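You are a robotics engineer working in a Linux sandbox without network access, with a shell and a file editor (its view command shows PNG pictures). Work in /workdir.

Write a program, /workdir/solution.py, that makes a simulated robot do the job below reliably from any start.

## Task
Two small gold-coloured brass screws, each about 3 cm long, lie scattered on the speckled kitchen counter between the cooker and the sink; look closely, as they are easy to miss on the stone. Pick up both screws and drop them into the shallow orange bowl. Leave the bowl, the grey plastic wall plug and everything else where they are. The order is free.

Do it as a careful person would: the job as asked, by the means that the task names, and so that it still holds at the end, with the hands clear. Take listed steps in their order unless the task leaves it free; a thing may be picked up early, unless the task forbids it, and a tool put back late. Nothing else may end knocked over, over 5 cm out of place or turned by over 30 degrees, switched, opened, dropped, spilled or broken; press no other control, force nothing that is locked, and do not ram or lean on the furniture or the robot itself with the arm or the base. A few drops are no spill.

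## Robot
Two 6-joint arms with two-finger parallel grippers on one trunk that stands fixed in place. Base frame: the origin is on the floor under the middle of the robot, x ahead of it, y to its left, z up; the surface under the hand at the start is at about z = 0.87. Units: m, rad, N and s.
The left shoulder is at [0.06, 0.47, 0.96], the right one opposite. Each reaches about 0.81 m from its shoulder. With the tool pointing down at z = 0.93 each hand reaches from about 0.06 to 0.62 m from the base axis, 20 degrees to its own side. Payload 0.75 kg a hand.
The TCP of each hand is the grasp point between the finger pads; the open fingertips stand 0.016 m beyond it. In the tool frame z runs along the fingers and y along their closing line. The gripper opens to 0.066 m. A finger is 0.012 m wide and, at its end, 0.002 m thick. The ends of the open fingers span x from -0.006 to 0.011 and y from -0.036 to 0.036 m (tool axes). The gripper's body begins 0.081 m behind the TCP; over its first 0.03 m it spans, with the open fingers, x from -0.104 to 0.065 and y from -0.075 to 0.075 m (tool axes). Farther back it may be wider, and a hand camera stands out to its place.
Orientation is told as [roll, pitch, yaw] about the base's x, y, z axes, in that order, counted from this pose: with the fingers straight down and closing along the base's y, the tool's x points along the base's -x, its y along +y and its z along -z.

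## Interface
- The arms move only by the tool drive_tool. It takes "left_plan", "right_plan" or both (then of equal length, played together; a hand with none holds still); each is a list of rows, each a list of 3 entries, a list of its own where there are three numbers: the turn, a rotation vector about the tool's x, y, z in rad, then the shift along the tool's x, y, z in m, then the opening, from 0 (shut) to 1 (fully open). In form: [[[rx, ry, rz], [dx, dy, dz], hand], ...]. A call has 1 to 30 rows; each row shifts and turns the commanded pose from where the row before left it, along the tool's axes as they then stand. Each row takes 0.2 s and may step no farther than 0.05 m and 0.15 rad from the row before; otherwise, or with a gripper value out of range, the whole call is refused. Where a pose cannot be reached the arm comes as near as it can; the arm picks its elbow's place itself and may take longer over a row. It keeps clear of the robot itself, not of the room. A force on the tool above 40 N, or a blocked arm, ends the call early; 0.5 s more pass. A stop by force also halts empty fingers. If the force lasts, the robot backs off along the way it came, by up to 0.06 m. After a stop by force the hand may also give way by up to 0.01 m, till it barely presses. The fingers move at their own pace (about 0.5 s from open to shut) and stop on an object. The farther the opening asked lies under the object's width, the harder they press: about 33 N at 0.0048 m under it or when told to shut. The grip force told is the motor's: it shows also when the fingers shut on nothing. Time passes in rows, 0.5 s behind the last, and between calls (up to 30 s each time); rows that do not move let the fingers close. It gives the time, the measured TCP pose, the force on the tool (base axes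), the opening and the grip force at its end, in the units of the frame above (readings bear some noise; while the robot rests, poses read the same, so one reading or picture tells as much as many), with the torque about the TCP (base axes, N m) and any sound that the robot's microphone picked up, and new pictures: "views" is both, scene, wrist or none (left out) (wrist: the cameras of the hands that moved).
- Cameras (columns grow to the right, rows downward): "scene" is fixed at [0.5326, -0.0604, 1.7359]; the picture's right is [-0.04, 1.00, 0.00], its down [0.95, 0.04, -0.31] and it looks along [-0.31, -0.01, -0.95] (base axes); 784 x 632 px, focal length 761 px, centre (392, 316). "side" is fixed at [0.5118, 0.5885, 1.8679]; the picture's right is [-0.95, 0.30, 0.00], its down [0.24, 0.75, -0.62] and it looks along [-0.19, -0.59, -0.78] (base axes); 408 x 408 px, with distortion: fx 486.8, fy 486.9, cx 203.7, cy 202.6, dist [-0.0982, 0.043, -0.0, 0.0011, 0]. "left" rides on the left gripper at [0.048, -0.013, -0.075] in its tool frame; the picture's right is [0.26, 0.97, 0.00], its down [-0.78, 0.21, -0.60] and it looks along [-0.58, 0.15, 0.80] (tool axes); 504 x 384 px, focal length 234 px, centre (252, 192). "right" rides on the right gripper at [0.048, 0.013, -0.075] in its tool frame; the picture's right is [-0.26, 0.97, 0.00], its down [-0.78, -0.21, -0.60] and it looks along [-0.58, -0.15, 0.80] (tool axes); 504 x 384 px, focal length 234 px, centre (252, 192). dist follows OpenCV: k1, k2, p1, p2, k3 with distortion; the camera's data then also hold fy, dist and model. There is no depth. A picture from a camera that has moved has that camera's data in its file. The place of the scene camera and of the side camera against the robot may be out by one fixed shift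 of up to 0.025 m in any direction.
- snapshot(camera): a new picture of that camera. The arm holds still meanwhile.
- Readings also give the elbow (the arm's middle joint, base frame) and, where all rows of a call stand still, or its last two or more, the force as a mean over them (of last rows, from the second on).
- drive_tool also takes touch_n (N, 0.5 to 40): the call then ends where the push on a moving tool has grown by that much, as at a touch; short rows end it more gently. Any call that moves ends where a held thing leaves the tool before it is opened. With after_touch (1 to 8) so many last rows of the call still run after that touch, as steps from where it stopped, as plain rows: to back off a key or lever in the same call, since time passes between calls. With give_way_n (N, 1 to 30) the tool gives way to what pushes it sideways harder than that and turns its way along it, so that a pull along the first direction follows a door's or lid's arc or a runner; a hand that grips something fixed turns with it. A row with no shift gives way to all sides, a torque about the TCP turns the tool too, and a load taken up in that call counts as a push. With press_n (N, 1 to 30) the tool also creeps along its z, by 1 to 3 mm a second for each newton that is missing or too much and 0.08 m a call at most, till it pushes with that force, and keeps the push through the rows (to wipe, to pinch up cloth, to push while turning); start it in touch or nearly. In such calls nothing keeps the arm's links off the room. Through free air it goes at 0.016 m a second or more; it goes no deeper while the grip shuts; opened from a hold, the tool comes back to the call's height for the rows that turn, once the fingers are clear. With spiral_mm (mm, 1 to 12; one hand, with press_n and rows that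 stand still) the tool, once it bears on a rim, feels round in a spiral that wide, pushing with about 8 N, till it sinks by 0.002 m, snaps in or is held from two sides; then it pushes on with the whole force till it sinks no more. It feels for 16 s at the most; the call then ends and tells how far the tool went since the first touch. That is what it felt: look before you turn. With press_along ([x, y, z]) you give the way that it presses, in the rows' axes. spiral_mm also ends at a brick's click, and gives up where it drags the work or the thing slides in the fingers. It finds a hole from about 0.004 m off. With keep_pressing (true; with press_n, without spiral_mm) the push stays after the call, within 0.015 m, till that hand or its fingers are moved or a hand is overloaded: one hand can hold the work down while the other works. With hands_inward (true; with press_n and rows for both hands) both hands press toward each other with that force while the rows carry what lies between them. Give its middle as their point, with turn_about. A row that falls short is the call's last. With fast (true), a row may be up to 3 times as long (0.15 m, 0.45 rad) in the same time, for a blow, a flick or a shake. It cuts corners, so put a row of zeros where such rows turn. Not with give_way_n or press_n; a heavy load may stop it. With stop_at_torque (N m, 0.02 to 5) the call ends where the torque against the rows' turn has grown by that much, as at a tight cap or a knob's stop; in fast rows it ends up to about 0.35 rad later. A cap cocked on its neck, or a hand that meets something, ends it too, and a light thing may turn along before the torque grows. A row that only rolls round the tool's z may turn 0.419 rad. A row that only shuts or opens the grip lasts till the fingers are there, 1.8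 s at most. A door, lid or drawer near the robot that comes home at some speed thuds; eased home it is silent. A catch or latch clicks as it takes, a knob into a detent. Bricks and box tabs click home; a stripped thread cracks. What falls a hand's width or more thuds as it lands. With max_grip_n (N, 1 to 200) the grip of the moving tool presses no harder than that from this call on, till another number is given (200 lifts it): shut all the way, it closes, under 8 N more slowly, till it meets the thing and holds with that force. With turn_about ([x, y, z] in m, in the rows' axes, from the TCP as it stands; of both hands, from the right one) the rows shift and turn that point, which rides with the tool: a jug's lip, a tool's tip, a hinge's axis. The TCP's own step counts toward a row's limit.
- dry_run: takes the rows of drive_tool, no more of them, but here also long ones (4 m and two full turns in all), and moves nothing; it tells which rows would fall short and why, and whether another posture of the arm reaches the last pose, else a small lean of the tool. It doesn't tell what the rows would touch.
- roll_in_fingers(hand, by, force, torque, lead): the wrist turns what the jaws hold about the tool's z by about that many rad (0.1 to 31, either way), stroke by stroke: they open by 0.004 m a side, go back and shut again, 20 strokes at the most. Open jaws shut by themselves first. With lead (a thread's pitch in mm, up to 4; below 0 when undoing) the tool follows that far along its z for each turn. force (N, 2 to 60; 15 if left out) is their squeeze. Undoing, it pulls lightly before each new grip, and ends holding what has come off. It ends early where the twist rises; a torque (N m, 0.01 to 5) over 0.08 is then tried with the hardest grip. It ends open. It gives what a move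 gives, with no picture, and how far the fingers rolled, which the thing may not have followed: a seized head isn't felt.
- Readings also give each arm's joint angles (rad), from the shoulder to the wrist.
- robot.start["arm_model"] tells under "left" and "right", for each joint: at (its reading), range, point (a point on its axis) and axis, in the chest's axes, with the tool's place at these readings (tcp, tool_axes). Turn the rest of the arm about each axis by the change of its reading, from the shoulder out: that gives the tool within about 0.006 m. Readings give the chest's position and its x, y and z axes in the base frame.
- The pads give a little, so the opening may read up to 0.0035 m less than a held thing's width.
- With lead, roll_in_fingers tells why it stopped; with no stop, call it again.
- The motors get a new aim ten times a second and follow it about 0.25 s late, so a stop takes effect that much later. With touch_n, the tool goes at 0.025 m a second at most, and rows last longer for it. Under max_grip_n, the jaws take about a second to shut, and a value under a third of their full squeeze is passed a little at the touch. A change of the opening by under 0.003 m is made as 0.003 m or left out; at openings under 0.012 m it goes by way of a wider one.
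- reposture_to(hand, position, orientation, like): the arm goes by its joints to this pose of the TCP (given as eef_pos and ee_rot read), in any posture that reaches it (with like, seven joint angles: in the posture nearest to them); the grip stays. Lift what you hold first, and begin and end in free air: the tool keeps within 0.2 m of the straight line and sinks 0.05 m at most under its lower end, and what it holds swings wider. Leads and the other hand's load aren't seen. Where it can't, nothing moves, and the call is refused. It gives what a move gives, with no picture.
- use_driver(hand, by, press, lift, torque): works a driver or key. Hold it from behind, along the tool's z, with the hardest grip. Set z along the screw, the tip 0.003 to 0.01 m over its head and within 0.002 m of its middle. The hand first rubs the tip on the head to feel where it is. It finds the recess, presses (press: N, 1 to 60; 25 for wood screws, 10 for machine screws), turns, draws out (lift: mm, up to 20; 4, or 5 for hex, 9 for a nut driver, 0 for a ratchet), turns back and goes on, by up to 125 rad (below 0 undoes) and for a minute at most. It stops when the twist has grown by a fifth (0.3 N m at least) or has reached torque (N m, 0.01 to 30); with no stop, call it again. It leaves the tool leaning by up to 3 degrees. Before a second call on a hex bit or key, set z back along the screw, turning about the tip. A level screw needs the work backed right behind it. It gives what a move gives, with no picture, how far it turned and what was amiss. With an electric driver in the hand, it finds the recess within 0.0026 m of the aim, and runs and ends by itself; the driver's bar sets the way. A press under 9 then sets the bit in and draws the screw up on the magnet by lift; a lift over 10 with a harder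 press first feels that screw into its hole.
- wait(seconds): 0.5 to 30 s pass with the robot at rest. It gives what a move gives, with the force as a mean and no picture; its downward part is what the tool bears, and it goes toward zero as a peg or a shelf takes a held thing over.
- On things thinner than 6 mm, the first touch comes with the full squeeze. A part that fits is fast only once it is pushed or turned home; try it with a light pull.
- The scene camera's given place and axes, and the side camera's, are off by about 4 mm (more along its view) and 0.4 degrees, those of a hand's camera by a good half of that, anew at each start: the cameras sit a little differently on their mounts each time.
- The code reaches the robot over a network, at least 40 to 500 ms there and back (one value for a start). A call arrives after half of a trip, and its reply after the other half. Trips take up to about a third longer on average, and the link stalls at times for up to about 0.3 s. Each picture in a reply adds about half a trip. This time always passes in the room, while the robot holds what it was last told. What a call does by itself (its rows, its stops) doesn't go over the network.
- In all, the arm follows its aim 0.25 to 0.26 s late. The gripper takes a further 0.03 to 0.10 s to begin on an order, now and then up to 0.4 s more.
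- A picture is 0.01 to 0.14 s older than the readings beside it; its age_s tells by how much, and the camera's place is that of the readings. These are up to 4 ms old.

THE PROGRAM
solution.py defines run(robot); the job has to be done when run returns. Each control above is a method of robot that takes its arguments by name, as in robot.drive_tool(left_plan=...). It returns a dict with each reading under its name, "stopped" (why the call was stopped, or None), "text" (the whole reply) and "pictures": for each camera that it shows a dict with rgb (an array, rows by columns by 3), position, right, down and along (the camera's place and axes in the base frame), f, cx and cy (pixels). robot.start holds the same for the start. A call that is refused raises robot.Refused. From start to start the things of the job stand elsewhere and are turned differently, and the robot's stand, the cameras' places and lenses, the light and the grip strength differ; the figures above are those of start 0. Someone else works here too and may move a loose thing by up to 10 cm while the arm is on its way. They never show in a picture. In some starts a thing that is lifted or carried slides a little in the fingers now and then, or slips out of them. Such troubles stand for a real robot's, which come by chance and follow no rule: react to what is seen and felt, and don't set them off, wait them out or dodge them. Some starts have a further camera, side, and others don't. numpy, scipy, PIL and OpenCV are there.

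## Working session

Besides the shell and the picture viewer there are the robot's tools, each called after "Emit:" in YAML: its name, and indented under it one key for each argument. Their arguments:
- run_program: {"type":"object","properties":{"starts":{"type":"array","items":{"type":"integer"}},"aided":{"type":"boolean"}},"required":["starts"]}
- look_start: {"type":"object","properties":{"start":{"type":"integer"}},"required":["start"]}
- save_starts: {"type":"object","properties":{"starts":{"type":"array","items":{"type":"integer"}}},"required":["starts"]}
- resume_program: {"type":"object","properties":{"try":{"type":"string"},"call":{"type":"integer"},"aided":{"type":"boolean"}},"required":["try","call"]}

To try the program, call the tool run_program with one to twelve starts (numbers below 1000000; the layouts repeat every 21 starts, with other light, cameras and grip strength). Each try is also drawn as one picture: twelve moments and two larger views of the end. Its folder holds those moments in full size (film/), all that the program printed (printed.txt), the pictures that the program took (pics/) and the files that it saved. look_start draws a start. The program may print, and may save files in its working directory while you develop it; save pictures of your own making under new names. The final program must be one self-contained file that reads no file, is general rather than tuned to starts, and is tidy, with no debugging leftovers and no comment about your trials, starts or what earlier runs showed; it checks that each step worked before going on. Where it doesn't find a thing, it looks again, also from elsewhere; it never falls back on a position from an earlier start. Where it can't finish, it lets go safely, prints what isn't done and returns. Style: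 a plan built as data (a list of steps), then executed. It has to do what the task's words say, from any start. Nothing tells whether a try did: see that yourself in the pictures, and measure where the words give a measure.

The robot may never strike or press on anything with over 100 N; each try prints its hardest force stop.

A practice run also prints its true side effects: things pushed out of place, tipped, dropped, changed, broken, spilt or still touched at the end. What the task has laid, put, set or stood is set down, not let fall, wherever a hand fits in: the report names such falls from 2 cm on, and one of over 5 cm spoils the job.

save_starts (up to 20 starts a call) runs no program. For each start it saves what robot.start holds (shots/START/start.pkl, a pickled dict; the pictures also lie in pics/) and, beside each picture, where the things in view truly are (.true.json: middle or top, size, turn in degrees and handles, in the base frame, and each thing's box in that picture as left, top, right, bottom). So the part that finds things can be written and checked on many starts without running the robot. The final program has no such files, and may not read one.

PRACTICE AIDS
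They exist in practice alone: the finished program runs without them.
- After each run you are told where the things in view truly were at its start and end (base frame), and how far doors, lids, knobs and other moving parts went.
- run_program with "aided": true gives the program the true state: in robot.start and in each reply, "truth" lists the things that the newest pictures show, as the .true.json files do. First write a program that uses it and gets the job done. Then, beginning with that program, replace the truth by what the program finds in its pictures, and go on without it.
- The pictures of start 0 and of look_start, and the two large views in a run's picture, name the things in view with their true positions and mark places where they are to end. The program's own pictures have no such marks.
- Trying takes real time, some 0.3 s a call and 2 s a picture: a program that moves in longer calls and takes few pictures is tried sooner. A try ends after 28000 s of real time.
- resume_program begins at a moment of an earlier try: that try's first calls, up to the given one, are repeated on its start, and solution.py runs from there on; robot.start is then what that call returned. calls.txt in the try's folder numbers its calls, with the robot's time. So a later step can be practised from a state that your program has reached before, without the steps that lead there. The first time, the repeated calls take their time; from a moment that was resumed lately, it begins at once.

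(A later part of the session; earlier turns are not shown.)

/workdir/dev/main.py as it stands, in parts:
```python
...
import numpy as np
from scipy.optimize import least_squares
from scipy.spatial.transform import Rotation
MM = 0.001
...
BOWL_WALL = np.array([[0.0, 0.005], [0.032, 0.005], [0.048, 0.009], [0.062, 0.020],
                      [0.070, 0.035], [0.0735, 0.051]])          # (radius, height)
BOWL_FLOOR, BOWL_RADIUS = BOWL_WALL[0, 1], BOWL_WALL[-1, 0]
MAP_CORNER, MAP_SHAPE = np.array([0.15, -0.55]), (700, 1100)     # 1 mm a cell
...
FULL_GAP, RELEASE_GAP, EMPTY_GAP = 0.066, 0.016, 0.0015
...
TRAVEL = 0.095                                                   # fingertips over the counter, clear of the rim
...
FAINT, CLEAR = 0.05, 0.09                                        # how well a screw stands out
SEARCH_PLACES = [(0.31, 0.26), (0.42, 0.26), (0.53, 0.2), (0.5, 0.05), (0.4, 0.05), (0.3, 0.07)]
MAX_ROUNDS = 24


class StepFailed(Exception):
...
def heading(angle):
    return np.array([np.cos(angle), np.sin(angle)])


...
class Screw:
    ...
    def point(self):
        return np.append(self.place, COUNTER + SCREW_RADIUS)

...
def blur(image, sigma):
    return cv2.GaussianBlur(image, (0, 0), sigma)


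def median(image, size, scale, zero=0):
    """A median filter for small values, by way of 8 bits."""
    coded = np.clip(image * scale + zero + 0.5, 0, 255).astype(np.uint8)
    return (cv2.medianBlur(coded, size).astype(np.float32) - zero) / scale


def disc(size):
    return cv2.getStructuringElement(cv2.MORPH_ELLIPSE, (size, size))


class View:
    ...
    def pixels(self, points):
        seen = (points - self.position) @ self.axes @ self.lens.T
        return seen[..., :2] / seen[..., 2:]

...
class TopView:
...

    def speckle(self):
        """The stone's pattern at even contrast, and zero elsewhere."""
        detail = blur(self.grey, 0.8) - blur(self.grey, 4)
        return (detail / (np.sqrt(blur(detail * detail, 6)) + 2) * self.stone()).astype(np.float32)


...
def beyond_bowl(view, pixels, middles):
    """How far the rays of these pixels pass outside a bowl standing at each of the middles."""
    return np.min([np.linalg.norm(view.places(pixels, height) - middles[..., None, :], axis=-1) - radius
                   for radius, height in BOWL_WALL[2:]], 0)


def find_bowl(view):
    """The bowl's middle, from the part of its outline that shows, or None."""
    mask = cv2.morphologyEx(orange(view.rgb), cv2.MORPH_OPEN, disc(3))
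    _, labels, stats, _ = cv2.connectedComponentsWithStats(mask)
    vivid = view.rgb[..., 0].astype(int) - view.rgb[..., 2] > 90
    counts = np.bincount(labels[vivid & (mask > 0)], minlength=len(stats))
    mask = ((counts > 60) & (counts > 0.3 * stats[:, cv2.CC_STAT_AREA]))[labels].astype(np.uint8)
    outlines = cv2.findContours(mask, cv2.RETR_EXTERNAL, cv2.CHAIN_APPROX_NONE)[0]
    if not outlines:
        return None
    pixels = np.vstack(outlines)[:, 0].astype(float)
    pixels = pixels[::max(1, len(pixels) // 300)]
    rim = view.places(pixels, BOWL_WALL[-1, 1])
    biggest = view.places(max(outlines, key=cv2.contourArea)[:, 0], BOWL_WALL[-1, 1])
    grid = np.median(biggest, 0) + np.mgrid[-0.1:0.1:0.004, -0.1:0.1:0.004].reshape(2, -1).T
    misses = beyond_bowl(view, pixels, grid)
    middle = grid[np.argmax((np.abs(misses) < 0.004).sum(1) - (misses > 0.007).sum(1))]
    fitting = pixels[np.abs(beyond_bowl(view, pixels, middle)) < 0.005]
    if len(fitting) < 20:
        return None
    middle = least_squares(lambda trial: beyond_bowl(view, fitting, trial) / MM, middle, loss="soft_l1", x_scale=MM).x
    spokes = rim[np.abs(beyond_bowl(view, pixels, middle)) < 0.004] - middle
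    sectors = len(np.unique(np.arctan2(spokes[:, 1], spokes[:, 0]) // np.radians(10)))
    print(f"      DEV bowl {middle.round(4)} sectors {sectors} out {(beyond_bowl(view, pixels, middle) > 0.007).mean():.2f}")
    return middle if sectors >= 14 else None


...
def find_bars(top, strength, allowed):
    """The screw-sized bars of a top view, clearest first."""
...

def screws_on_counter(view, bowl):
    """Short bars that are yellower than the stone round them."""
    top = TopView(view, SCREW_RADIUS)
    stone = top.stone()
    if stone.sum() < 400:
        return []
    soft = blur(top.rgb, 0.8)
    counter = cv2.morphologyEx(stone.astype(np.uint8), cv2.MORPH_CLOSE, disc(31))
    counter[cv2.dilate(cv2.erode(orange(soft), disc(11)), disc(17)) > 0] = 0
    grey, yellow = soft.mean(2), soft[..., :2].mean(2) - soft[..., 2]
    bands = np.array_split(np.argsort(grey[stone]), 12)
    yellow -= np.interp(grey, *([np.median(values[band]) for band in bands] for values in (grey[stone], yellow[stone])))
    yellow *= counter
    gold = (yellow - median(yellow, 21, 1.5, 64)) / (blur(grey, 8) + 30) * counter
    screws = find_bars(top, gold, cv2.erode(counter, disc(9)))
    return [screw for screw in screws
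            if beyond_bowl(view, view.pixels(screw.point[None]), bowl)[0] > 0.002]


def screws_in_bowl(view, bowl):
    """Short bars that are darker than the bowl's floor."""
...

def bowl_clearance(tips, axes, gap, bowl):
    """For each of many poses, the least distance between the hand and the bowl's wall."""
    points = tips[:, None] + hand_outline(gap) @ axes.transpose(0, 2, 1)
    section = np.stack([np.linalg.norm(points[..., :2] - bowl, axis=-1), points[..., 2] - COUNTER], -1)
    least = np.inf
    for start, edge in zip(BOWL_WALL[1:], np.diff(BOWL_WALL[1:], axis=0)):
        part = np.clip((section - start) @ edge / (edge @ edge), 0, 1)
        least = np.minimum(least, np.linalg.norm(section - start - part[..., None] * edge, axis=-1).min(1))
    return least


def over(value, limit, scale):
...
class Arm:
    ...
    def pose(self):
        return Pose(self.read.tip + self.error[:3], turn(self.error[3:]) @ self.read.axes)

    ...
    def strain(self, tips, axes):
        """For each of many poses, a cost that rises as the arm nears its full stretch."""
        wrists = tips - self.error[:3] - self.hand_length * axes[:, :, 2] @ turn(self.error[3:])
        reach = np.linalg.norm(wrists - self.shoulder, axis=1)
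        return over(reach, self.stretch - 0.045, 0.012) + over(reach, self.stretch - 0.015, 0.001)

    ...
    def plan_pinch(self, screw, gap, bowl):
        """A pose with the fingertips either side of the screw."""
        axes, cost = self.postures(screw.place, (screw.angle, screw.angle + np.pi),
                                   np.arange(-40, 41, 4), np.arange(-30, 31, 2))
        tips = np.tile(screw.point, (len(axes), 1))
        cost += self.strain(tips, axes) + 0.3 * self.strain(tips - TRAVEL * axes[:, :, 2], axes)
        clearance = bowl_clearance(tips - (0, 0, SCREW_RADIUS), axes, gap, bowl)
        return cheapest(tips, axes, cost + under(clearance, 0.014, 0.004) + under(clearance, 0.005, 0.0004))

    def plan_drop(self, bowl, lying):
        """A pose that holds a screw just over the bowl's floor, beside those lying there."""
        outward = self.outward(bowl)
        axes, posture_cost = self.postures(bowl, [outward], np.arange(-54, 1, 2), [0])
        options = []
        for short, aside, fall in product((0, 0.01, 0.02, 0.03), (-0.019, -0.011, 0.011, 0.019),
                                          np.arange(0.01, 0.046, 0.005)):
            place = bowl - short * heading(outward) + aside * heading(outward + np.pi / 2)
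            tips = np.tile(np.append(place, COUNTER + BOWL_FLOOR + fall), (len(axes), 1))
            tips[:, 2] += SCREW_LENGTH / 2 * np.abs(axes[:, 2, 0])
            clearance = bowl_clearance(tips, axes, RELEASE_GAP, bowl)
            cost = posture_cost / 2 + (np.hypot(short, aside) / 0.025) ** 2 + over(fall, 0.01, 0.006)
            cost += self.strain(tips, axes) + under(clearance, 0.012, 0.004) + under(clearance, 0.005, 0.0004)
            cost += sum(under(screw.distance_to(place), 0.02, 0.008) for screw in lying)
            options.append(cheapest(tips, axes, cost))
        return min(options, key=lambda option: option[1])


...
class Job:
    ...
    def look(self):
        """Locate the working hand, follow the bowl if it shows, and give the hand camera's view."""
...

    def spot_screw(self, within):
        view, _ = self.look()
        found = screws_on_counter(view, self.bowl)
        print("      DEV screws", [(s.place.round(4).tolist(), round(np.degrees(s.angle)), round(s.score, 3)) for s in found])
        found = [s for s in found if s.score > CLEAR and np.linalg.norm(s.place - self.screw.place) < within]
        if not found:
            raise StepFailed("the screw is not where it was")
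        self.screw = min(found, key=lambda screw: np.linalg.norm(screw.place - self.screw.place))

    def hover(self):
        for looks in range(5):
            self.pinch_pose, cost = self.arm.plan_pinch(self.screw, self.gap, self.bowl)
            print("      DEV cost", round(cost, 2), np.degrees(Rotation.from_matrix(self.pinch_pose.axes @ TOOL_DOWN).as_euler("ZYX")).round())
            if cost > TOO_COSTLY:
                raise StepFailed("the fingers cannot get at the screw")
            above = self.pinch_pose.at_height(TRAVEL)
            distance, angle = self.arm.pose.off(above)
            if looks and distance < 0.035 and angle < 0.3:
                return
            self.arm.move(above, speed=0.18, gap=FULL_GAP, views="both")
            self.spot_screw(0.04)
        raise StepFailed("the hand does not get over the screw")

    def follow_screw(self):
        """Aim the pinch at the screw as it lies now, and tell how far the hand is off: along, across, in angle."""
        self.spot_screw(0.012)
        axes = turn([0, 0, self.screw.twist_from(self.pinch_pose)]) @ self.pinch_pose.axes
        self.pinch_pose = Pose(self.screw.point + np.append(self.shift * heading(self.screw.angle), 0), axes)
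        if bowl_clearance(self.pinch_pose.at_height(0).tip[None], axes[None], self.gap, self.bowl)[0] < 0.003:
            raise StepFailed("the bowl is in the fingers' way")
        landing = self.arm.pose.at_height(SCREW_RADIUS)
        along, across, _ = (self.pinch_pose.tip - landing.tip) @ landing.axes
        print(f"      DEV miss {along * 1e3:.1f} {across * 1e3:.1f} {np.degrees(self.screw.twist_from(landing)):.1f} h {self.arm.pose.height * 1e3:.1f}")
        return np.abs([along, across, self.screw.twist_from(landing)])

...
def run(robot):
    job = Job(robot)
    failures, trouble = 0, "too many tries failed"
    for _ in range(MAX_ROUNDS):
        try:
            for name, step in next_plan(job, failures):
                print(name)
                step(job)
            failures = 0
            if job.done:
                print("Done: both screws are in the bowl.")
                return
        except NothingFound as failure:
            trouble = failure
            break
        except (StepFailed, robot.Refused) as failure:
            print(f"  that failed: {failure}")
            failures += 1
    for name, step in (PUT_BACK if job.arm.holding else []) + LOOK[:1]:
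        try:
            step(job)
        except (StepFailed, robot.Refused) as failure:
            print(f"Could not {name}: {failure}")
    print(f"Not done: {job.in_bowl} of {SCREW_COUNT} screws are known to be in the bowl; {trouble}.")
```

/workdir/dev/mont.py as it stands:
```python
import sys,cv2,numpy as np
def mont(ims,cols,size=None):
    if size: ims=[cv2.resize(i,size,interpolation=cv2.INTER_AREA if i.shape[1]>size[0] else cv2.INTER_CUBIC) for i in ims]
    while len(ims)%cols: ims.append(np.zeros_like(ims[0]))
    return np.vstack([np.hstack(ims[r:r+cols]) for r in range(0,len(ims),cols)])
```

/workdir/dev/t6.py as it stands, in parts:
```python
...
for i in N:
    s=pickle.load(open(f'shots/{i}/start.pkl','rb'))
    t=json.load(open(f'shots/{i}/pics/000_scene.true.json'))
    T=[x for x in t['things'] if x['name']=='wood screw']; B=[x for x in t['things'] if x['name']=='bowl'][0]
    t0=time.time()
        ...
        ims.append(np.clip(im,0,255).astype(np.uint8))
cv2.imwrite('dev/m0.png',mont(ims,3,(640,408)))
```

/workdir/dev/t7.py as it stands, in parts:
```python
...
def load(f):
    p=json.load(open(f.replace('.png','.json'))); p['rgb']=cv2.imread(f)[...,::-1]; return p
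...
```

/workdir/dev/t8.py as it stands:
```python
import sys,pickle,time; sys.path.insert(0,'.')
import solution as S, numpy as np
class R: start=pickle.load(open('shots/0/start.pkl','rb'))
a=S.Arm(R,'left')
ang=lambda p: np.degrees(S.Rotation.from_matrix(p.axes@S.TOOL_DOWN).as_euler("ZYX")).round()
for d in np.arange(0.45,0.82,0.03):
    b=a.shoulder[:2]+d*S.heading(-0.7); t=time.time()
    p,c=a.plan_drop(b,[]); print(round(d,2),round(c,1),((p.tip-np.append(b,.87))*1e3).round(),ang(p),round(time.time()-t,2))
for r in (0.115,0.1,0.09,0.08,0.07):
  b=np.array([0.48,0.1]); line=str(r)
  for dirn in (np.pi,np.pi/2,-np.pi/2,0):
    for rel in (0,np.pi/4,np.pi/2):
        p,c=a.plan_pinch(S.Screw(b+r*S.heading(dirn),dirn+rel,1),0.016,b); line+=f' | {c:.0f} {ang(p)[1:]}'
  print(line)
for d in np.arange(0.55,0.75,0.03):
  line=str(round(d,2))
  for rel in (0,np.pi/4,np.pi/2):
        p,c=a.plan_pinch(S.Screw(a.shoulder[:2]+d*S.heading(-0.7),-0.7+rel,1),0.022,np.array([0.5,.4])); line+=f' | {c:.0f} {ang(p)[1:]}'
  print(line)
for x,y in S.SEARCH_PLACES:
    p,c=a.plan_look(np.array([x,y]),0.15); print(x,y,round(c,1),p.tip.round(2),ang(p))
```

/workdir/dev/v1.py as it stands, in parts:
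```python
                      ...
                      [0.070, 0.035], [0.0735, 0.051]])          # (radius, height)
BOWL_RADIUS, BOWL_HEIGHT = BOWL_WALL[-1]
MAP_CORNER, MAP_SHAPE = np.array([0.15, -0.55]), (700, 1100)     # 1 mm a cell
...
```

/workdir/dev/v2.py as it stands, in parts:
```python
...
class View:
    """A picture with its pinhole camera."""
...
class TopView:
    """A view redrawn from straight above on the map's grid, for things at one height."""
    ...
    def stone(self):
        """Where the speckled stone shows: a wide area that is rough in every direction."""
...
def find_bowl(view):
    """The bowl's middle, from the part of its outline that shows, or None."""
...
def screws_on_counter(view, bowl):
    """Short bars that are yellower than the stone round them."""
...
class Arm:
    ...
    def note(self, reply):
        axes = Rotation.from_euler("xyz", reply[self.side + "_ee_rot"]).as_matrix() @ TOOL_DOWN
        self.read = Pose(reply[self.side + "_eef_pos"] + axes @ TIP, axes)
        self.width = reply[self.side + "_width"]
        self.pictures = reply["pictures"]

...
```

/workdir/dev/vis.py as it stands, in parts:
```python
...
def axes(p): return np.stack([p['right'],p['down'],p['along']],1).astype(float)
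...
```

View /workdir/start0/pics/000_scene.png

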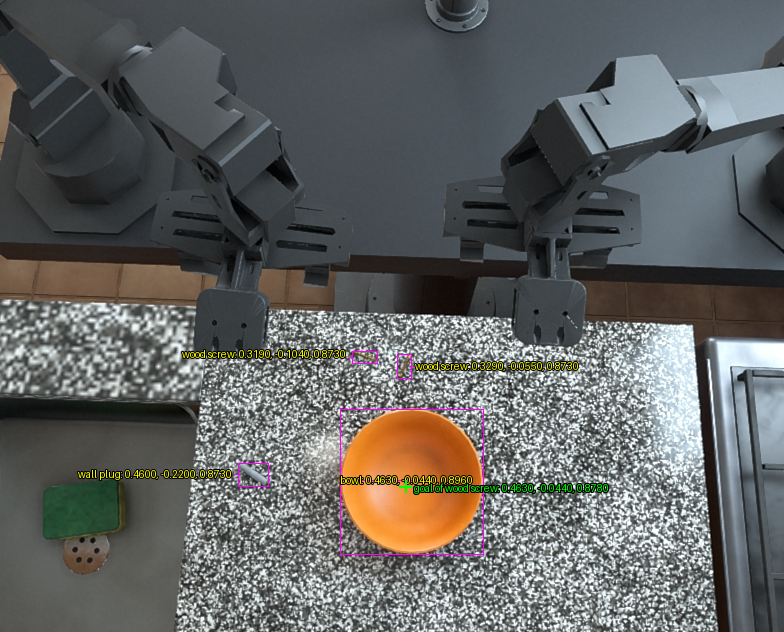

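```bash
cd /workdir && cat > dev/t9.py <<'EOF'
import sys,time,io,contextlib; sys.path.insert(0,'dev'); sys.path.insert(0,'.')
from mont import *; import main as S
import json,pickle,os
ims=[]
N=sorted(int(x) for x in os.listdir('shots'))
worstT=[];F=[]
for i in N:
    s=pickle.load(open(f'shots/{i}/start.pkl','rb'))
    t=json.load(open(f'shots/{i}/pics/000_scene.true.json'))
    T=[x for x in t['things'] if x['name']=='wood screw']; B=[x for x in t['things'] if x['name']=='bowl'][0]
    v=S.View(s['pictures']['scene'])
    with contextlib.redirect_stdout(io.StringIO()) as f: b=S.find_bowl(v); c=S.screws_on_counter(v,b)
    off=b-B['centre'][:2]
    top=S.TopView(v,S.SCREW_RADIUS); st=top.stone(); n=0
    for o in c:
        x=min(T,key=lambda x:np.linalg.norm(o.place-off-x['centre'][:2])); d=o.place-off-x['centre'][:2]
        ok=np.linalg.norm(d)<.009
        if ok: worstT.append((round(o.score,3),i)); n+=1
        else: F.append((round(o.score,3),i,o.place.round(2).tolist()))
        if not ok and o.place[0]<0.7 or ok and o.score<0.11:
            a,bb=((o.place-top.corner)/S.MM).astype(int)
            im=np.pad(top.rgb[...,::-1],((50,50),(50,50),(0,0)))[a:a+100,bb:bb+100].astype(np.uint8)
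            m=np.pad(st,50)[a:a+100,bb:bb+100].astype(np.uint8)
            im=cv2.resize(im,(300,300),interpolation=cv2.INTER_CUBIC); m=cv2.resize(m,(300,300),interpolation=cv2.INTER_NEAREST)
            cv2.drawContours(im,cv2.findContours(m,cv2.RETR_LIST,cv2.CHAIN_APPROX_NONE)[0],-1,(255,0,0),1)
            cv2.circle(im,(150,150),55,(0,255,0) if ok else (0,0,255),1)
            cv2.putText(im,f'{i} {o.score:.3f}',(3,18),0,.6,(0,255,255),2); ims.append(im)
    if n!=2: print('start',i,'true found',n)
print(sorted(worstT)[:8]); print(sorted(F,reverse=True))
if ims: cv2.imwrite('dev/m0.png',mont(ims[:20],5))
EOF
python dev/t9.py
```

```text
[(0.069, 28), (0.084, 27), (0.1, 4), (0.119, 1), (0.119, 6), (0.122, 1), (0.125, 25), (0.14, 18)]
[(0.222, 22, [0.81, 0.28]), (0.186, 5, [0.25, -0.51]), (0.123, 31, [0.42, 0.02]), (0.117, 38, [0.27, 0.08]), (0.115, 5, [0.25, -0.06]), (0.112, 33, [0.75, 0.23]), (0.107, 36, [0.77, 0.19]), (0.102, 30, [0.77, 0.23]), (0.096, 28, [0.75, 0.27]), (0.093, 5, [0.76, 0.22]), (0.091, 8, [0.75, 0.22]), (0.09, 11, [0.75, 0.24]), (0.09, 5, [0.75, 0.25]), (0.087, 29, [0.77, 0.28]), (0.086, 31, [0.76, 0.22]), (0.08, 29, [0.74, 0.24]), (0.077, 14, [0.74, 0.17]), (0.076, 36, [0.79, 0.23]), (0.076, 7, [0.77, 0.3]), (0.076, 7, [0.77, 0.26]), (0.075, 33, [0.25, 0.18]), (0.075, 31, [0.76, 0.18]), (0.075, 8, [0.75, 0.25]), (0.074, 4, [0.8, 0.19]), (0.069, 5, [0.26, -0.0]), (0.068, 4, [0.3, -0.43]), (0.067, 20, [0.26, -0.12]), (0.066, 20, [0.78, 0.23]), (0.065, 28, [0.77, 0.28]), (0.065, 8, [0.8, 0.22]), (0.064, 14, [0.74, 0.21]), (0.063, 20, [0.27, -0.49]), (0.062, 34, [0.81, 0.05]), (0.062, 4, [0.79, 0.22]), (0.061, 28, [0.75, 0.31]), (0.061, 20, [0.27, 0.19]), (0.061, 16, [0.28, -0.46]), (0.06, 13, [0.8, 0.26]), (0.06, 10, [0.77, 0.18]), (0.06, 5, [0.25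, -0.1]), (0.059, 5, [0.26, 0.18]), (0.057, 33, [0.25, 0.14]), (0.057, 10, [0.26, -0.01]), (0.057, 4, [0.3, -0.48]), (0.056, 33, [0.8, 0.25]), (0.055, 16, [0.28, -0.16]), (0.054, 10, [0.26, 0.15]), (0.053, 14, [0.78, 0.17]), (0.051, 11, [0.76, 0.04]), (0.05, 14, [0.24, -0.13])]
```

View /workdir/dev/m0.png

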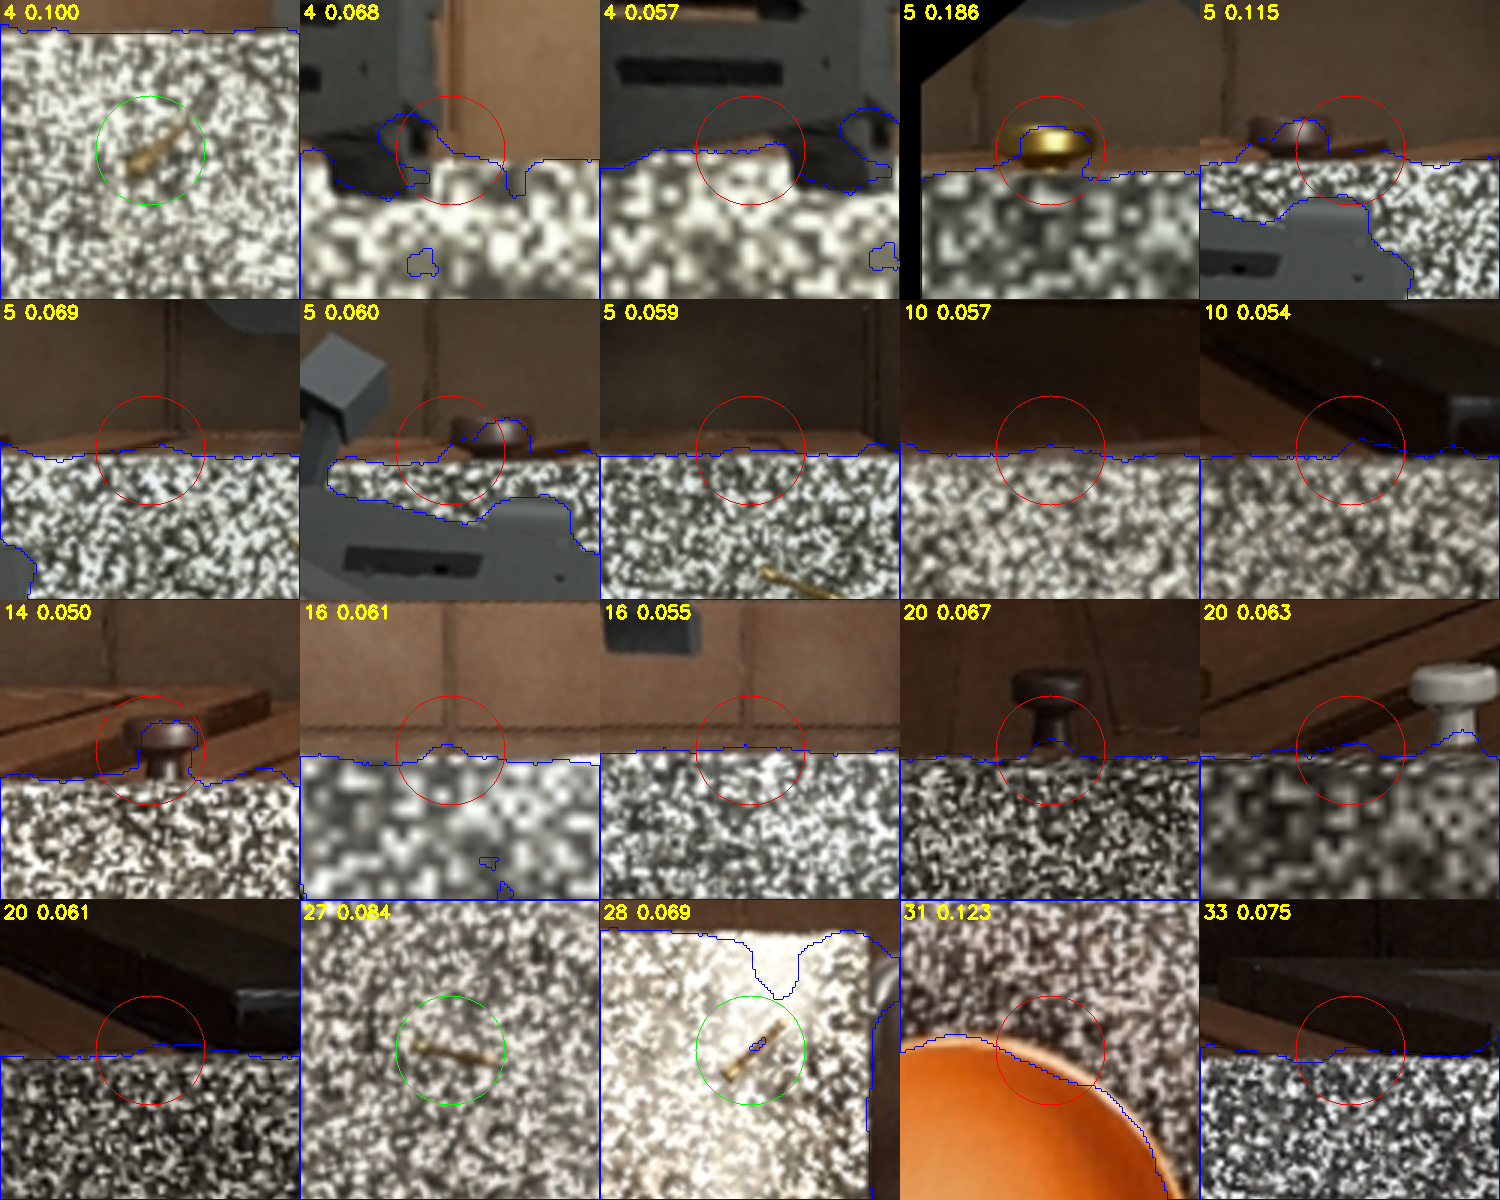

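```bash
cd /workdir && sed -e 's/if not ok and o.place\[0\]<0.7 or ok and o.score<0.11:/if not ok and (o.place[0]>0.7 and o.score>0.07 or i==38):/' dev/t9.py > dev/t9b.py && python dev/t9b.py >/dev/null; python - <<'EOF'
import pickle,numpy as np,json
for i in range(21):
    s=pickle.load(open(f'/workdir/shots/{i}/start.pkl','rb'))
    t=json.load(open(f'/workdir/shots/{i}/pics/000_scene.true.json'))
    print(i,np.round(np.array(s['arm_model']['left']['point'][1])+s['chest position'],3),np.round(np.array(s['arm_model']['right']['point'][1])+s['chest position'],3),[(x['name'],np.round(x.get('centre',x.get('top')),2).tolist()) for x in t['things'] if x['name'] not in('wood screw',)])
EOF
```

```text
0 [0.06 0.47 0.96] [ 0.06 -0.47  0.96] [('bowl', [0.46, -0.04, 0.9]), ('wall plug', [0.46, -0.22, 0.87])]
1 [0.06 0.47 0.96] [ 0.06 -0.47  0.96] [('bowl', [0.49, 0.2, 0.9]), ('milk jug', [0.68, 0.5, 0.94]), ('front right burner knob', [0.31, 0.42, 0.74]), ('back right burner knob', [0.31, 0.52, 0.74]), ('back left burner knob', [0.31, 0.62, 0.74])]
2 [0.06 0.47 0.96] [ 0.06 -0.47  0.96] [('bowl', [0.49, 0.06, 0.9]), ('wall plug', [0.46, -0.11, 0.87]), ('front right burner knob', [0.26, 0.37, 0.74])]
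3 [0.06 0.47 0.96] [ 0.06 -0.47  0.96] [('bowl', [0.48, -0.03, 0.9]), ('wall plug', [0.46, -0.22, 0.87])]
4 [0.06 0.47 0.96] [ 0.06 -0.47  0.96] [('bowl', [0.6, -0.1, 0.9]), ('wall plug', [0.51, -0.27, 0.87]), ('milk jug', [0.68, 0.4, 0.94]), ('back left burner knob', [0.31, 0.52, 0.74]), ('back right burner knob', [0.31, 0.42, 0.74]), ('front left burner knob', [0.31, 0.62, 0.74]), ('front right burner knob', [0.31, 0.32, 0.74]), ('sponge', [0.55, -0.51, 0.73]), ('oven knob', [0.32, 0.71, 0.74])]
5 [0.06 0.47 0.96] [ 0.06 -0.47  0.96] [('bowl', [0.58, 0.08, 0.9]), ('wall plug', [0.46, -0.01, 0.87]), ('front right burner knob', [0.26, 0.37, 0.74]), ('milk jug', [0.63, 0.45, 0.94])]
6 [0.06 0.47 0.96] [ 0.06 -0.47  0.96] [('bowl', [0.54, 0.19, 0.9]), ('front right burner knob', [0.26, 0.37, 0.74]), ('wall plug', [0.46, -0.02, 0.87]), ('milk jug', [0.63, 0.45, 0.94])]
7 [0.06 0.47 0.96] [ 0.06 -0.47  0.96] [('bowl', [0.53, 0.24, 0.9]), ('wall plug', [0.46, 0.09, 0.87])]
8 [0.06 0.47 0.96] [ 0.06 -0.47  0.96] [('bowl', [0.46, -0.03, 0.9]), ('wall plug', [0.46, -0.28, 0.87]), ('milk jug', [0.63, 0.45, 0.94]), ('back right burner knob', [0.26, 0.47, 0.74]), ('back left burner knob', [0.26, 0.57, 0.74]), ('front right burner knob', [0.26, 0.37, 0.74]), ('front left burner knob', [0.26, 0.67, 0.74])]
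9 [0.06 0.47 0.96] [ 0.06 -0.47  0.96] [('bowl', [0.56, -0.0, 0.9]), ('wall plug', [0.58, -0.16, 0.87])]
10 [0.06 0.47 0.96] [ 0.06 -0.47  0.96] [('bowl', [0.48, -0.01, 0.9]), ('wall plug', [0.46, -0.25, 0.87]), ('milk jug', [0.63, 0.4, 0.94]), ('back left burner knob', [0.26, 0.52, 0.74]), ('back right burner knob', [0.26, 0.42, 0.74])]
11 [0.06 0.47 0.96] [ 0.06 -0.47  0.96] [('bowl', [0.45, 0.08, 0.9]), ('milk jug', [0.63, 0.45, 0.94]), ('front right burner knob', [0.26, 0.37, 0.74]), ('back right burner knob', [0.26, 0.47, 0.74]), ('back left burner knob', [0.26, 0.57, 0.74])]
12 [0.06 0.47 0.96] [ 0.06 -0.47  0.96] [('bowl', [0.57, 0.07, 0.9]), ('wall plug', [0.58, -0.16, 0.87]), ('front right burner knob', [0.26, 0.37, 0.74])]
13 [0.06 0.47 0.96] [ 0.06 -0.47  0.96] [('bowl', [0.59, 0.07, 0.9]), ('wall plug', [0.63, -0.16, 0.87])]
14 [0.06 0.47 0.96] [ 0.06 -0.47  0.96] [('bowl', [0.5, -0.06, 0.9]), ('wall plug', [0.46, -0.28, 0.87]), ('milk jug', [0.63, 0.4, 0.94]), ('back left burner knob', [0.26, 0.52, 0.74]), ('back right burner knob', [0.26, 0.42, 0.74]), ('front left burner knob', [0.26, 0.62, 0.74]), ('front right burner knob', [0.26, 0.32, 0.74]), ('cooker gas lever', [0.81, 0.4, 1.29])]
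15 [0.06 0.47 0.96] [ 0.06 -0.47  0.96] [('bowl', [0.56, 0.12, 0.9]), ('wall plug', [0.46, -0.14, 0.87]), ('milk jug', [0.63, 0.4, 0.94]), ('front right burner knob', [0.26, 0.32, 0.74]), ('back right burner knob', [0.26, 0.42, 0.74])]
16 [0.06 0.47 0.96] [ 0.06 -0.47  0.96] [('bowl', [0.48, -0.07, 0.9]), ('wall plug', [0.46, -0.23, 0.87])]
17 [0.06 0.47 0.96] [ 0.06 -0.47  0.96] [('bowl', [0.41, 0.1, 0.9]), ('front right burner knob', [0.26, 0.37, 0.74]), ('wall plug', [0.42, -0.16, 0.87])]
18 [0.06 0.47 0.96] [ 0.06 -0.47  0.96] [('bowl', [0.55, 0.1, 0.9]), ('wall plug', [0.46, -0.07, 0.87]), ('front right burner knob', [0.26, 0.37, 0.74])]
19 [0.06 0.47 0.96] [ 0.06 -0.47  0.96] [('bowl', [0.57, 0.1, 0.9]), ('wall plug', [0.46, -0.02, 0.87]), ('front right burner knob', [0.26, 0.37, 0.74]), ('milk jug', [0.63, 0.45, 0.94]), ('back right burner knob', [0.26, 0.47, 0.74])]
20 [0.06 0.47 0.96] [ 0.06 -0.47  0.96] [('bowl', [0.49, 0.13, 0.9]), ('front right burner knob', [0.26, 0.37, 0.74]), ('wall plug', [0.46, -0.02, 0.87]), ('milk jug', [0.63, 0.45, 0.94]), ('back right burner knob', [0.26, 0.47, 0.74])]
```

View /workdir/dev/m0.png

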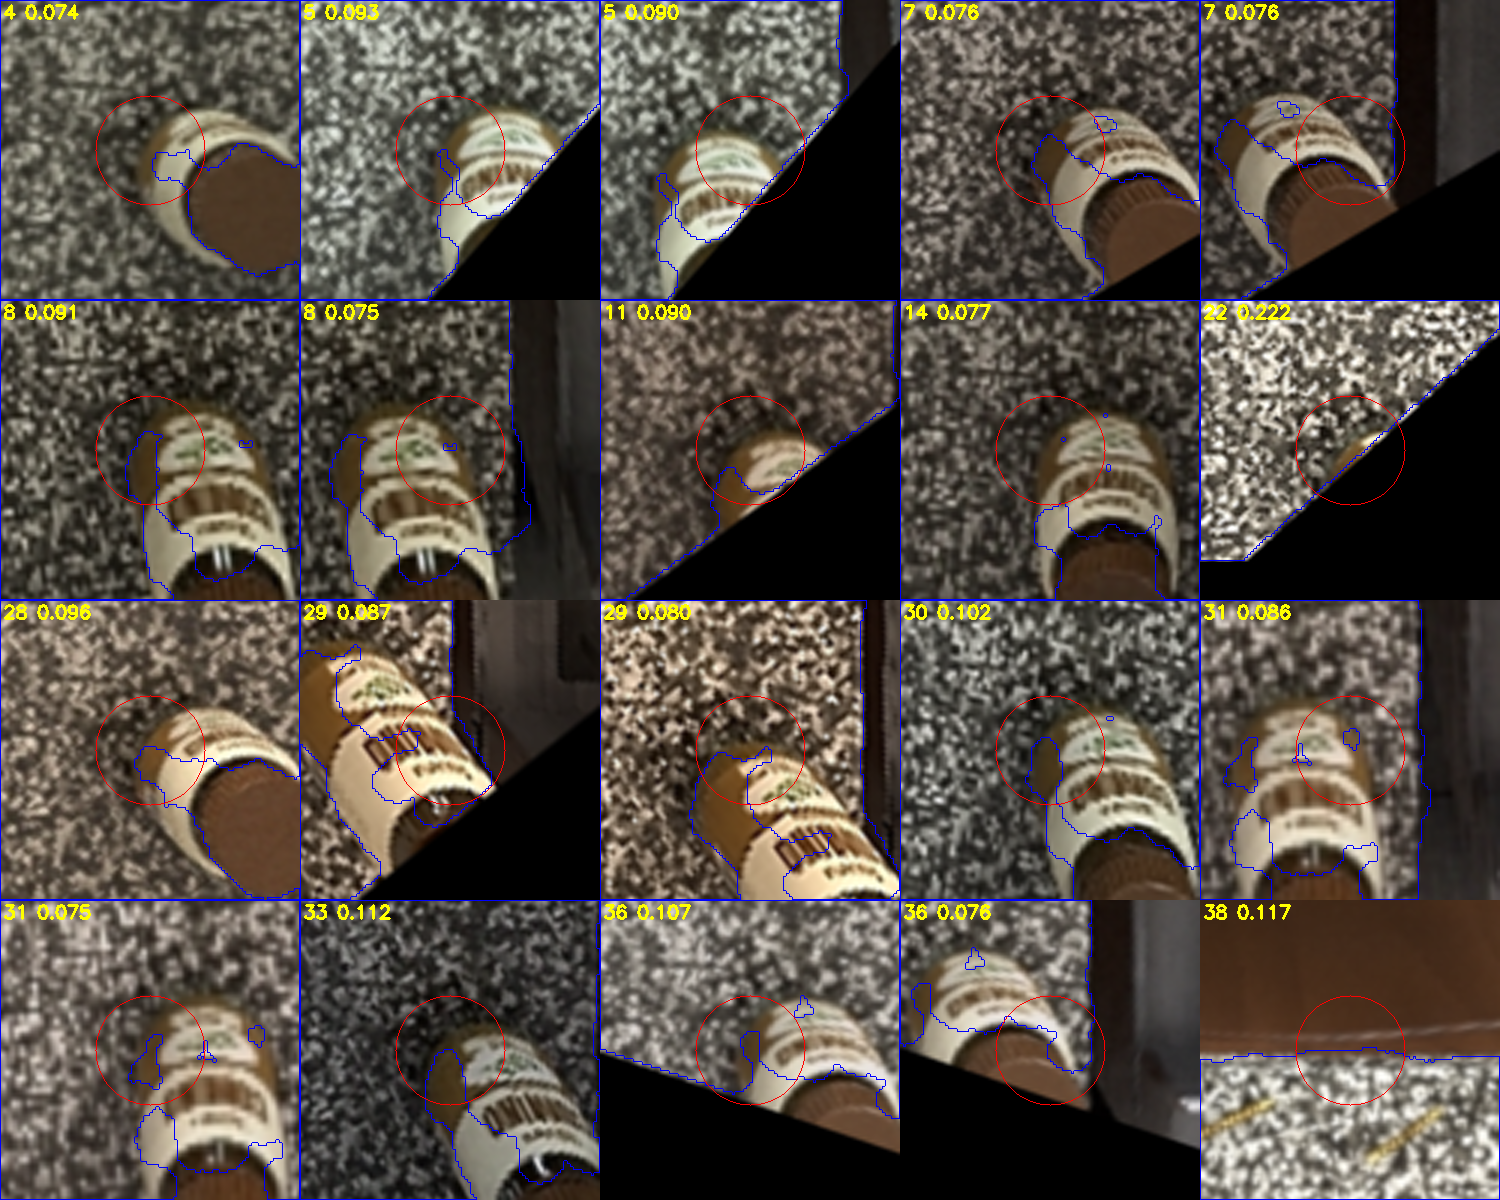

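```bash
cd /workdir && python - <<'EOF'
import re
p='dev/main.py'; s=open(p).read()
s=s.replace('''    def speckle(self):
        """The stone's pattern''','''    def flanks(self, mask, screw):
        """How much of the ground beside the screw lies in the mask, on the side where that is least."""
        along, across = np.mgrid[-13:14, 5:14].reshape(2, -1, 1)
        middle = (screw.place - self.corner) / MM + along * heading(screw.angle)
        return min(map_coordinates(mask.astype(np.uint8), (middle + side * across * heading(screw.angle + np.pi / 2)).T,
                                   order=0).mean() for side in (-1, 1))

    def speckle(self):
        """The stone's pattern''')
s=s.replace('from scipy.optimize','from scipy.ndimage import map_coordinates\nfrom scipy.optimize')
s=s.replace('''def screws_on_counter(view, bowl):
    """Short bars that are yellower than the stone round them."""''','''def screws_on_counter(view, bowl, bare=0.6):
    """Short bars that are yellower than the stone, with at least that share of bare stone on both flanks."""''')
s=s.replace('''    yellow *= counter
    gold = (yellow - median(yellow, 21, 1.5, 64)) / (blur(grey, 8) + 30) * counter
    screws = find_bars(top, gold, cv2.erode(counter, disc(9)))
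    return [screw for screw in screws
            if beyond_bowl(view, view.pixels(screw.point[None]), bowl)[0] > 0.002]
''','''    yellow *= counter
    light = blur(grey, 8) + 30
    gold = (yellow - median(yellow, 21, 1.5, 64)) / light * counter
    bare_stone = stone & (counter > 0) & (np.abs(blur(yellow, 1.5)) < FAINT * light)
    for screw in find_bars(top, gold, cv2.erode(counter, disc(9))): screw.bare = top.flanks(bare_stone, screw); DEVALL.append(screw)  # DEV
    return [screw for screw in find_bars(top, gold, cv2.erode(counter, disc(9)))
            if top.flanks(bare_stone, screw) >= bare and beyond_bowl(view, view.pixels(screw.point[None]), bowl)[0] > 0.002]
''')
s=s.replace("MAX_ROUNDS = 24\n","MAX_ROUNDS = 24\nDEVALL = []\n")
open(p,'w').write(s)
EOF
cat > dev/t10.py <<'EOF'
import sys,time,io,contextlib; sys.path.insert(0,'dev'); sys.path.insert(0,'.')
from mont import *; import main as S
import json,pickle,os
N=sorted(int(x) for x in os.listdir('shots'))
TT=[];F=[]
for i in N:
    s=pickle.load(open(f'shots/{i}/start.pkl','rb'))
    t=json.load(open(f'shots/{i}/pics/000_scene.true.json'))
    T=[x for x in t['things'] if x['name']=='wood screw']; B=[x for x in t['things'] if x['name']=='bowl'][0]
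    v=S.View(s['pictures']['scene']); S.DEVALL.clear()
    with contextlib.redirect_stdout(io.StringIO()) as f: b=S.find_bowl(v); c=S.screws_on_counter(v,b)
    off=b-B['centre'][:2]
    for o in S.DEVALL:
        x=min(T,key=lambda x:np.linalg.norm(o.place-off-x['centre'][:2])); d=o.place-off-x['centre'][:2]
        (TT if np.linalg.norm(d)<.009 else F).append((round(float(o.bare),2),round(o.score,3),i,o.place.round(2).tolist()))
print(len(TT),sorted(TT)[:10]); print(sorted(F,reverse=True)[:12])
EOF
python dev/t10.py
```

```text
80 [(0.91, 0.193, 17, [0.28, 0.09]), (0.94, 0.182, 18, [0.32, 0.01]), (0.95, 0.144, 32, [0.29, 0.13]), (0.95, 0.174, 36, [0.29, 0.03]), (0.95, 0.179, 25, [0.37, -0.26]), (0.96, 0.161, 17, [0.27, 0.03]), (0.96, 0.186, 29, [0.33, -0.1]), (0.96, 0.213, 31, [0.3, -0.22]), (0.96, 0.297, 30, [0.46, 0.06]), (0.98, 0.1, 4, [0.34, -0.16])]
[(0.42, 0.051, 11, [0.76, 0.04]), (0.37, 0.062, 34, [0.81, 0.05]), (0.34, 0.087, 29, [0.77, 0.28]), (0.13, 0.186, 5, [0.25, -0.51]), (0.09, 0.09, 5, [0.75, 0.25]), (0.05, 0.068, 4, [0.3, -0.43]), (0.03, 0.076, 7, [0.77, 0.3]), (0.03, 0.053, 14, [0.78, 0.17]), (0.02, 0.065, 8, [0.8, 0.22]), (0.01, 0.067, 20, [0.26, -0.12]), (0.01, 0.062, 4, [0.79, 0.22]), (0.01, 0.06, 10, [0.77, 0.18])]
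```

```bash
cd /workdir && python - <<'EOF'
import re
p='dev/main.py'; s=open(p).read()
def rep(a,b,n=1):
    global s
    assert s.count(a)>=1,(a,s.count(a))
    if n==1: assert s.count(a)==1,(a,s.count(a))
    s=s.replace(a,b)
rep('''    for screw in find_bars(top, gold, cv2.erode(counter, disc(9))): screw.bare = top.flanks(bare_stone, screw); DEVALL.append(screw)  # DEV
    return [screw for screw in find_bars(top, gold, cv2.erode(counter, disc(9)))
''','''    screws = find_bars(top, gold, cv2.erode(counter, disc(9)))
    DEV("bars", [(s.place.round(4).tolist(), round(np.degrees(s.angle)), round(s.score, 3), round(float(top.flanks(bare_stone, s)), 2)) for s in screws])
    return [screw for screw in screws
''')
rep('DEVALL = []\n','DEV = lambda *a, _f=open("dev.txt", "w", buffering=1): print("   ", *a, file=_f)\n')
s=re.sub(r'print\((f?)"      DEV ',r'DEV(\1"',s)
rep('''            DEV("screws", [(s.place.round(3).tolist(), round(s.score, 3)) for s in screws_on_counter(view, self.bowl)])\n''','')
rep('''        DEV("screws", [(s.place.round(4).tolist(), round(np.degrees(s.angle)), round(s.score, 3)) for s in found])\n''','')
rep('''    DEV("in bowl", [(s.place.round(3).tolist(), round(s.score, 3)) for s in find_bars(top, dark, floor)])
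    return [screw for screw in find_bars(top, dark, floor) if screw.score > CLEAR]''','''    screws = find_bars(top, dark, floor)
    DEV("in bowl", [(s.place.round(3).tolist(), round(np.degrees(s.angle)), round(s.score, 3)) for s in screws])
    return [screw for screw in screws if screw.score > CLEAR]''')
rep('''                print(name)
''','''                print(name)
                DEV("==", name)
''')
rep('''            print(f"  that failed: {failure}")
''','''            print(f"  that failed: {failure}")
            DEV("== FAILED", failure)
''')
rep('''def bowl_clearance(tips, axes, gap, bowl):
    """For each of many poses, the least distance between the hand and the bowl's wall."""''','''def bowl_clearance(tips, axes, gap, bowl, within=False):
    """For each of many poses, the least distance between the hand and the bowl's wall; zero on its wrong side."""''')
rep('''axis=-1).min(1))
    return least
''','''axis=-1).min(1))
    inside = section[..., 0] < np.interp(section[..., 1], BOWL_WALL[1:, 1], BOWL_WALL[1:, 0])
    return least * ((inside == within) | (section[..., 1] > BOWL_HEIGHT)).all(1)
''')
rep("BOWL_FLOOR, BOWL_RADIUS = BOWL_WALL[0, 1], BOWL_WALL[-1, 0]","BOWL_FLOOR, (BOWL_RADIUS, BOWL_HEIGHT) = BOWL_WALL[0, 1], BOWL_WALL[-1]")
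rep("BOWL_WALL[-1, 1]","BOWL_HEIGHT",2)
rep("bowl_clearance(tips, axes, RELEASE_GAP, bowl)","bowl_clearance(tips, axes, RELEASE_GAP, bowl, within=True)")
rep('''        cost += self.strain(tips, axes) + 0.3 * self.strain(tips - TRAVEL * axes[:, :, 2], axes)
''','''        cost += self.strain(tips, axes) + 0.3 * self.strain(tips - TRAVEL * axes[:, :, 2], axes)
        cost += 0.3 * (1 - axes[:, :, 1] @ self.pose.axes[:, 1])
''')
rep('''    def spot_screw(self, within):
        view, _ = self.look()
        found = screws_on_counter(view, self.bowl)
''','''    def spot_screw(self, within, bare):
        view, _ = self.look()
        found = screws_on_counter(view, self.bowl, bare)
''')
rep("self.spot_screw(0.04)","self.spot_screw(within=0.04, bare=0.3)")
rep("self.spot_screw(0.012)","self.spot_screw(within=0.012, bare=0.0)")
open(p,'w').write(s)
EOF
cp dev/main.py solution.py; grep -n DEV solution.py | cut -c1-90; python dev/t8.py
```

```text
35:DEV = lambda *a, _f=open("dev.txt", "w", buffering=1): print("   ", *a, file=_f)
258:    DEV(f"reg {good}/{len(pixels)} {(error[:3] * 1e3).round(1)} {np.degrees(error[3:])
297:    DEV(f"bowl {middle.round(4)} sectors {sectors} out {(beyond_bowl(view, pixels, mid
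362:    DEV("bars", [(s.place.round(4).tolist(), round(np.degrees(s.angle)), round(s.score
376:    DEV("in bowl", [(s.place.round(3).tolist(), round(np.degrees(s.angle)), round(s.sc
484:            DEV(f"t{reply['time']} {self.side} at {self.pose.tip.round(4)} lag {(self.
657:            DEV("cost", round(cost, 2), np.degrees(Rotation.from_matrix(self.pinch_pos
677:        DEV(f"miss {along * 1e3:.1f} {across * 1e3:.1f} {np.degrees(self.screw.twist_f
736:            DEV("drop", round(cost, 2), self.drop_pose.tip.round(3), np.degrees(Rotati
816:                DEV("==", name)
827:            DEV("== FAILED", failure)
0.45 0.2 [-7. -8. 15.] [-40.   0.   0.] 0.07
0.48 0.2 [-7. -8. 15.] [-40.   0.   0.] 0.07
0.51 0.2 [-7. -8. 15.] [-40.   0.   0.] 0.07
0.54 0.2 [-7. -8. 15.] [-40.   0.   0.] 0.07
0.57 0.3 [-7. -8. 17.] [-40.  -8.   0.] 0.07
0.6 0.4 [-7. -8. 19.] [-40. -16.   0.] 0.07
0.63 0.7 [-7. -8. 21.] [-40. -24.   0.] 0.07
0.66 1.6 [-7. -8. 22.] [-40. -30.   0.] 0.07
0.69 4.3 [ 7.  8. 29.] [-40. -38.   0.] 0.07
0.72 8.4 [-1. 15. 35.] [-40. -42.   0.] 0.07
0.75 17.7 [-8. 21. 46.] [-40. -48.  -0.] 0.07
0.78 28.4 [-35.   5.  52.] [-40. -52.   0.] 0.07
0.81 514.6 [-16.  28.  27.] [-40. -54.  -0.] 0.07
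0.115 | 0 [0. 0.] | 1 [-16.   0.] | 1 [0. 6.] | 1 [0. 0.] | 1 [-16.   0.] | 1 [ 0. -6.] | 9 [-16.  14.] | 17 [-32.  28.] | 5 [-40.   2.] | 12 [-16. -16.] | 22 [ 36. -30.] | 11 [-40.   2.]
0.1 | 0 [-4.  0.] | 3 [-28.  -4.] | 6 [ 0. 16.] | 1 [-4.  0.] | 2 [-28.  -4.] | 5 [  0. -16.] | 16 [-4. 22.] | 170 [-24.   0.] | 15 [-40.  10.] | 23 [ -4. -24.] | 47 [ 40. -24.] | 82 [-40.  -6.]
0.09 | 1 [-16.   0.] | 5 [-40.  -4.] | 13 [-8. 24.] | 1 [-16.   0.] | 4 [-40.  -4.] | 13 [ -8. -24.] | 34 [ 8. 30.] | 169 [-20.   0.] | 170 [-24.  -4.] | 170 [-24.  -4.] | 175 [-16. -18.] | 171 [-28.   6.]
0.08 | 2 [-28.  -0.] | 10 [-40. -14.] | 69 [-40.  30.] | 2 [-28.  -0.] | 10 [-40. -12.] | 69 [-40. -30.] | 156 [12. 30.] | 169 [-20.   0.] | 170 [-24.  -2.] | 170 [-24.  -2.] | 174 [-16. -16.] | 171 [-24.   6.]
0.07 | 4 [-40.   0.] | 37 [-40. -30.] | 169 [0. 0.] | 4 [-40.   0.] | 37 [-40. -30.] | 169 [0. 0.] | 170 [-20.   2.] | 169 [-16.   0.] | 170 [-20.  -4.] | 170 [-20.  -2.] | 173 [-16. -14.] | 170 [-24.   4.]
0.55 | 0 [-8.  0.] | 0 [-8. -0.] | 1 [ 0. -6.]
0.58 | 0 [-12.   0.] | 1 [-16.   0.] | 2 [  0. -10.]
0.61 | 1 [-16.   0.] | 1 [-20.  -4.] | 5 [  0. -16.]
0.64 | 1 [-24.   0.] | 2 [-28.  -6.] | 9 [  0. -22.]
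0.67 | 2 [-32.  -0.] | 4 [-40.  -6.] | 15 [  0. -28.]
0.7 | 3 [-40.   0.] | 8 [-40. -14.] | 120 [  0. -30.]
0.73 | 44 [-40.   0.] | 15 [-40. -22.] | 1639 [ -0. -30.]
0.31 0.26 0.0 [0.31 0.26 1.02] [-40.   0.   0.]
0.42 0.26 0.0 [0.42 0.26 1.02] [-30.   0.   0.]
0.53 0.2 0.1 [0.51 0.21 1.02] [-30.  -8.   0.]
0.5 0.05 0.8 [0.46 0.09 1.02] [-44. -20.   0.]
0.4 0.05 0.1 [0.39 0.07 1.02] [-51.  -8.   0.]
0.3 0.07 0.0 [0.3  0.07 1.02] [-59.   0.   0.]
```

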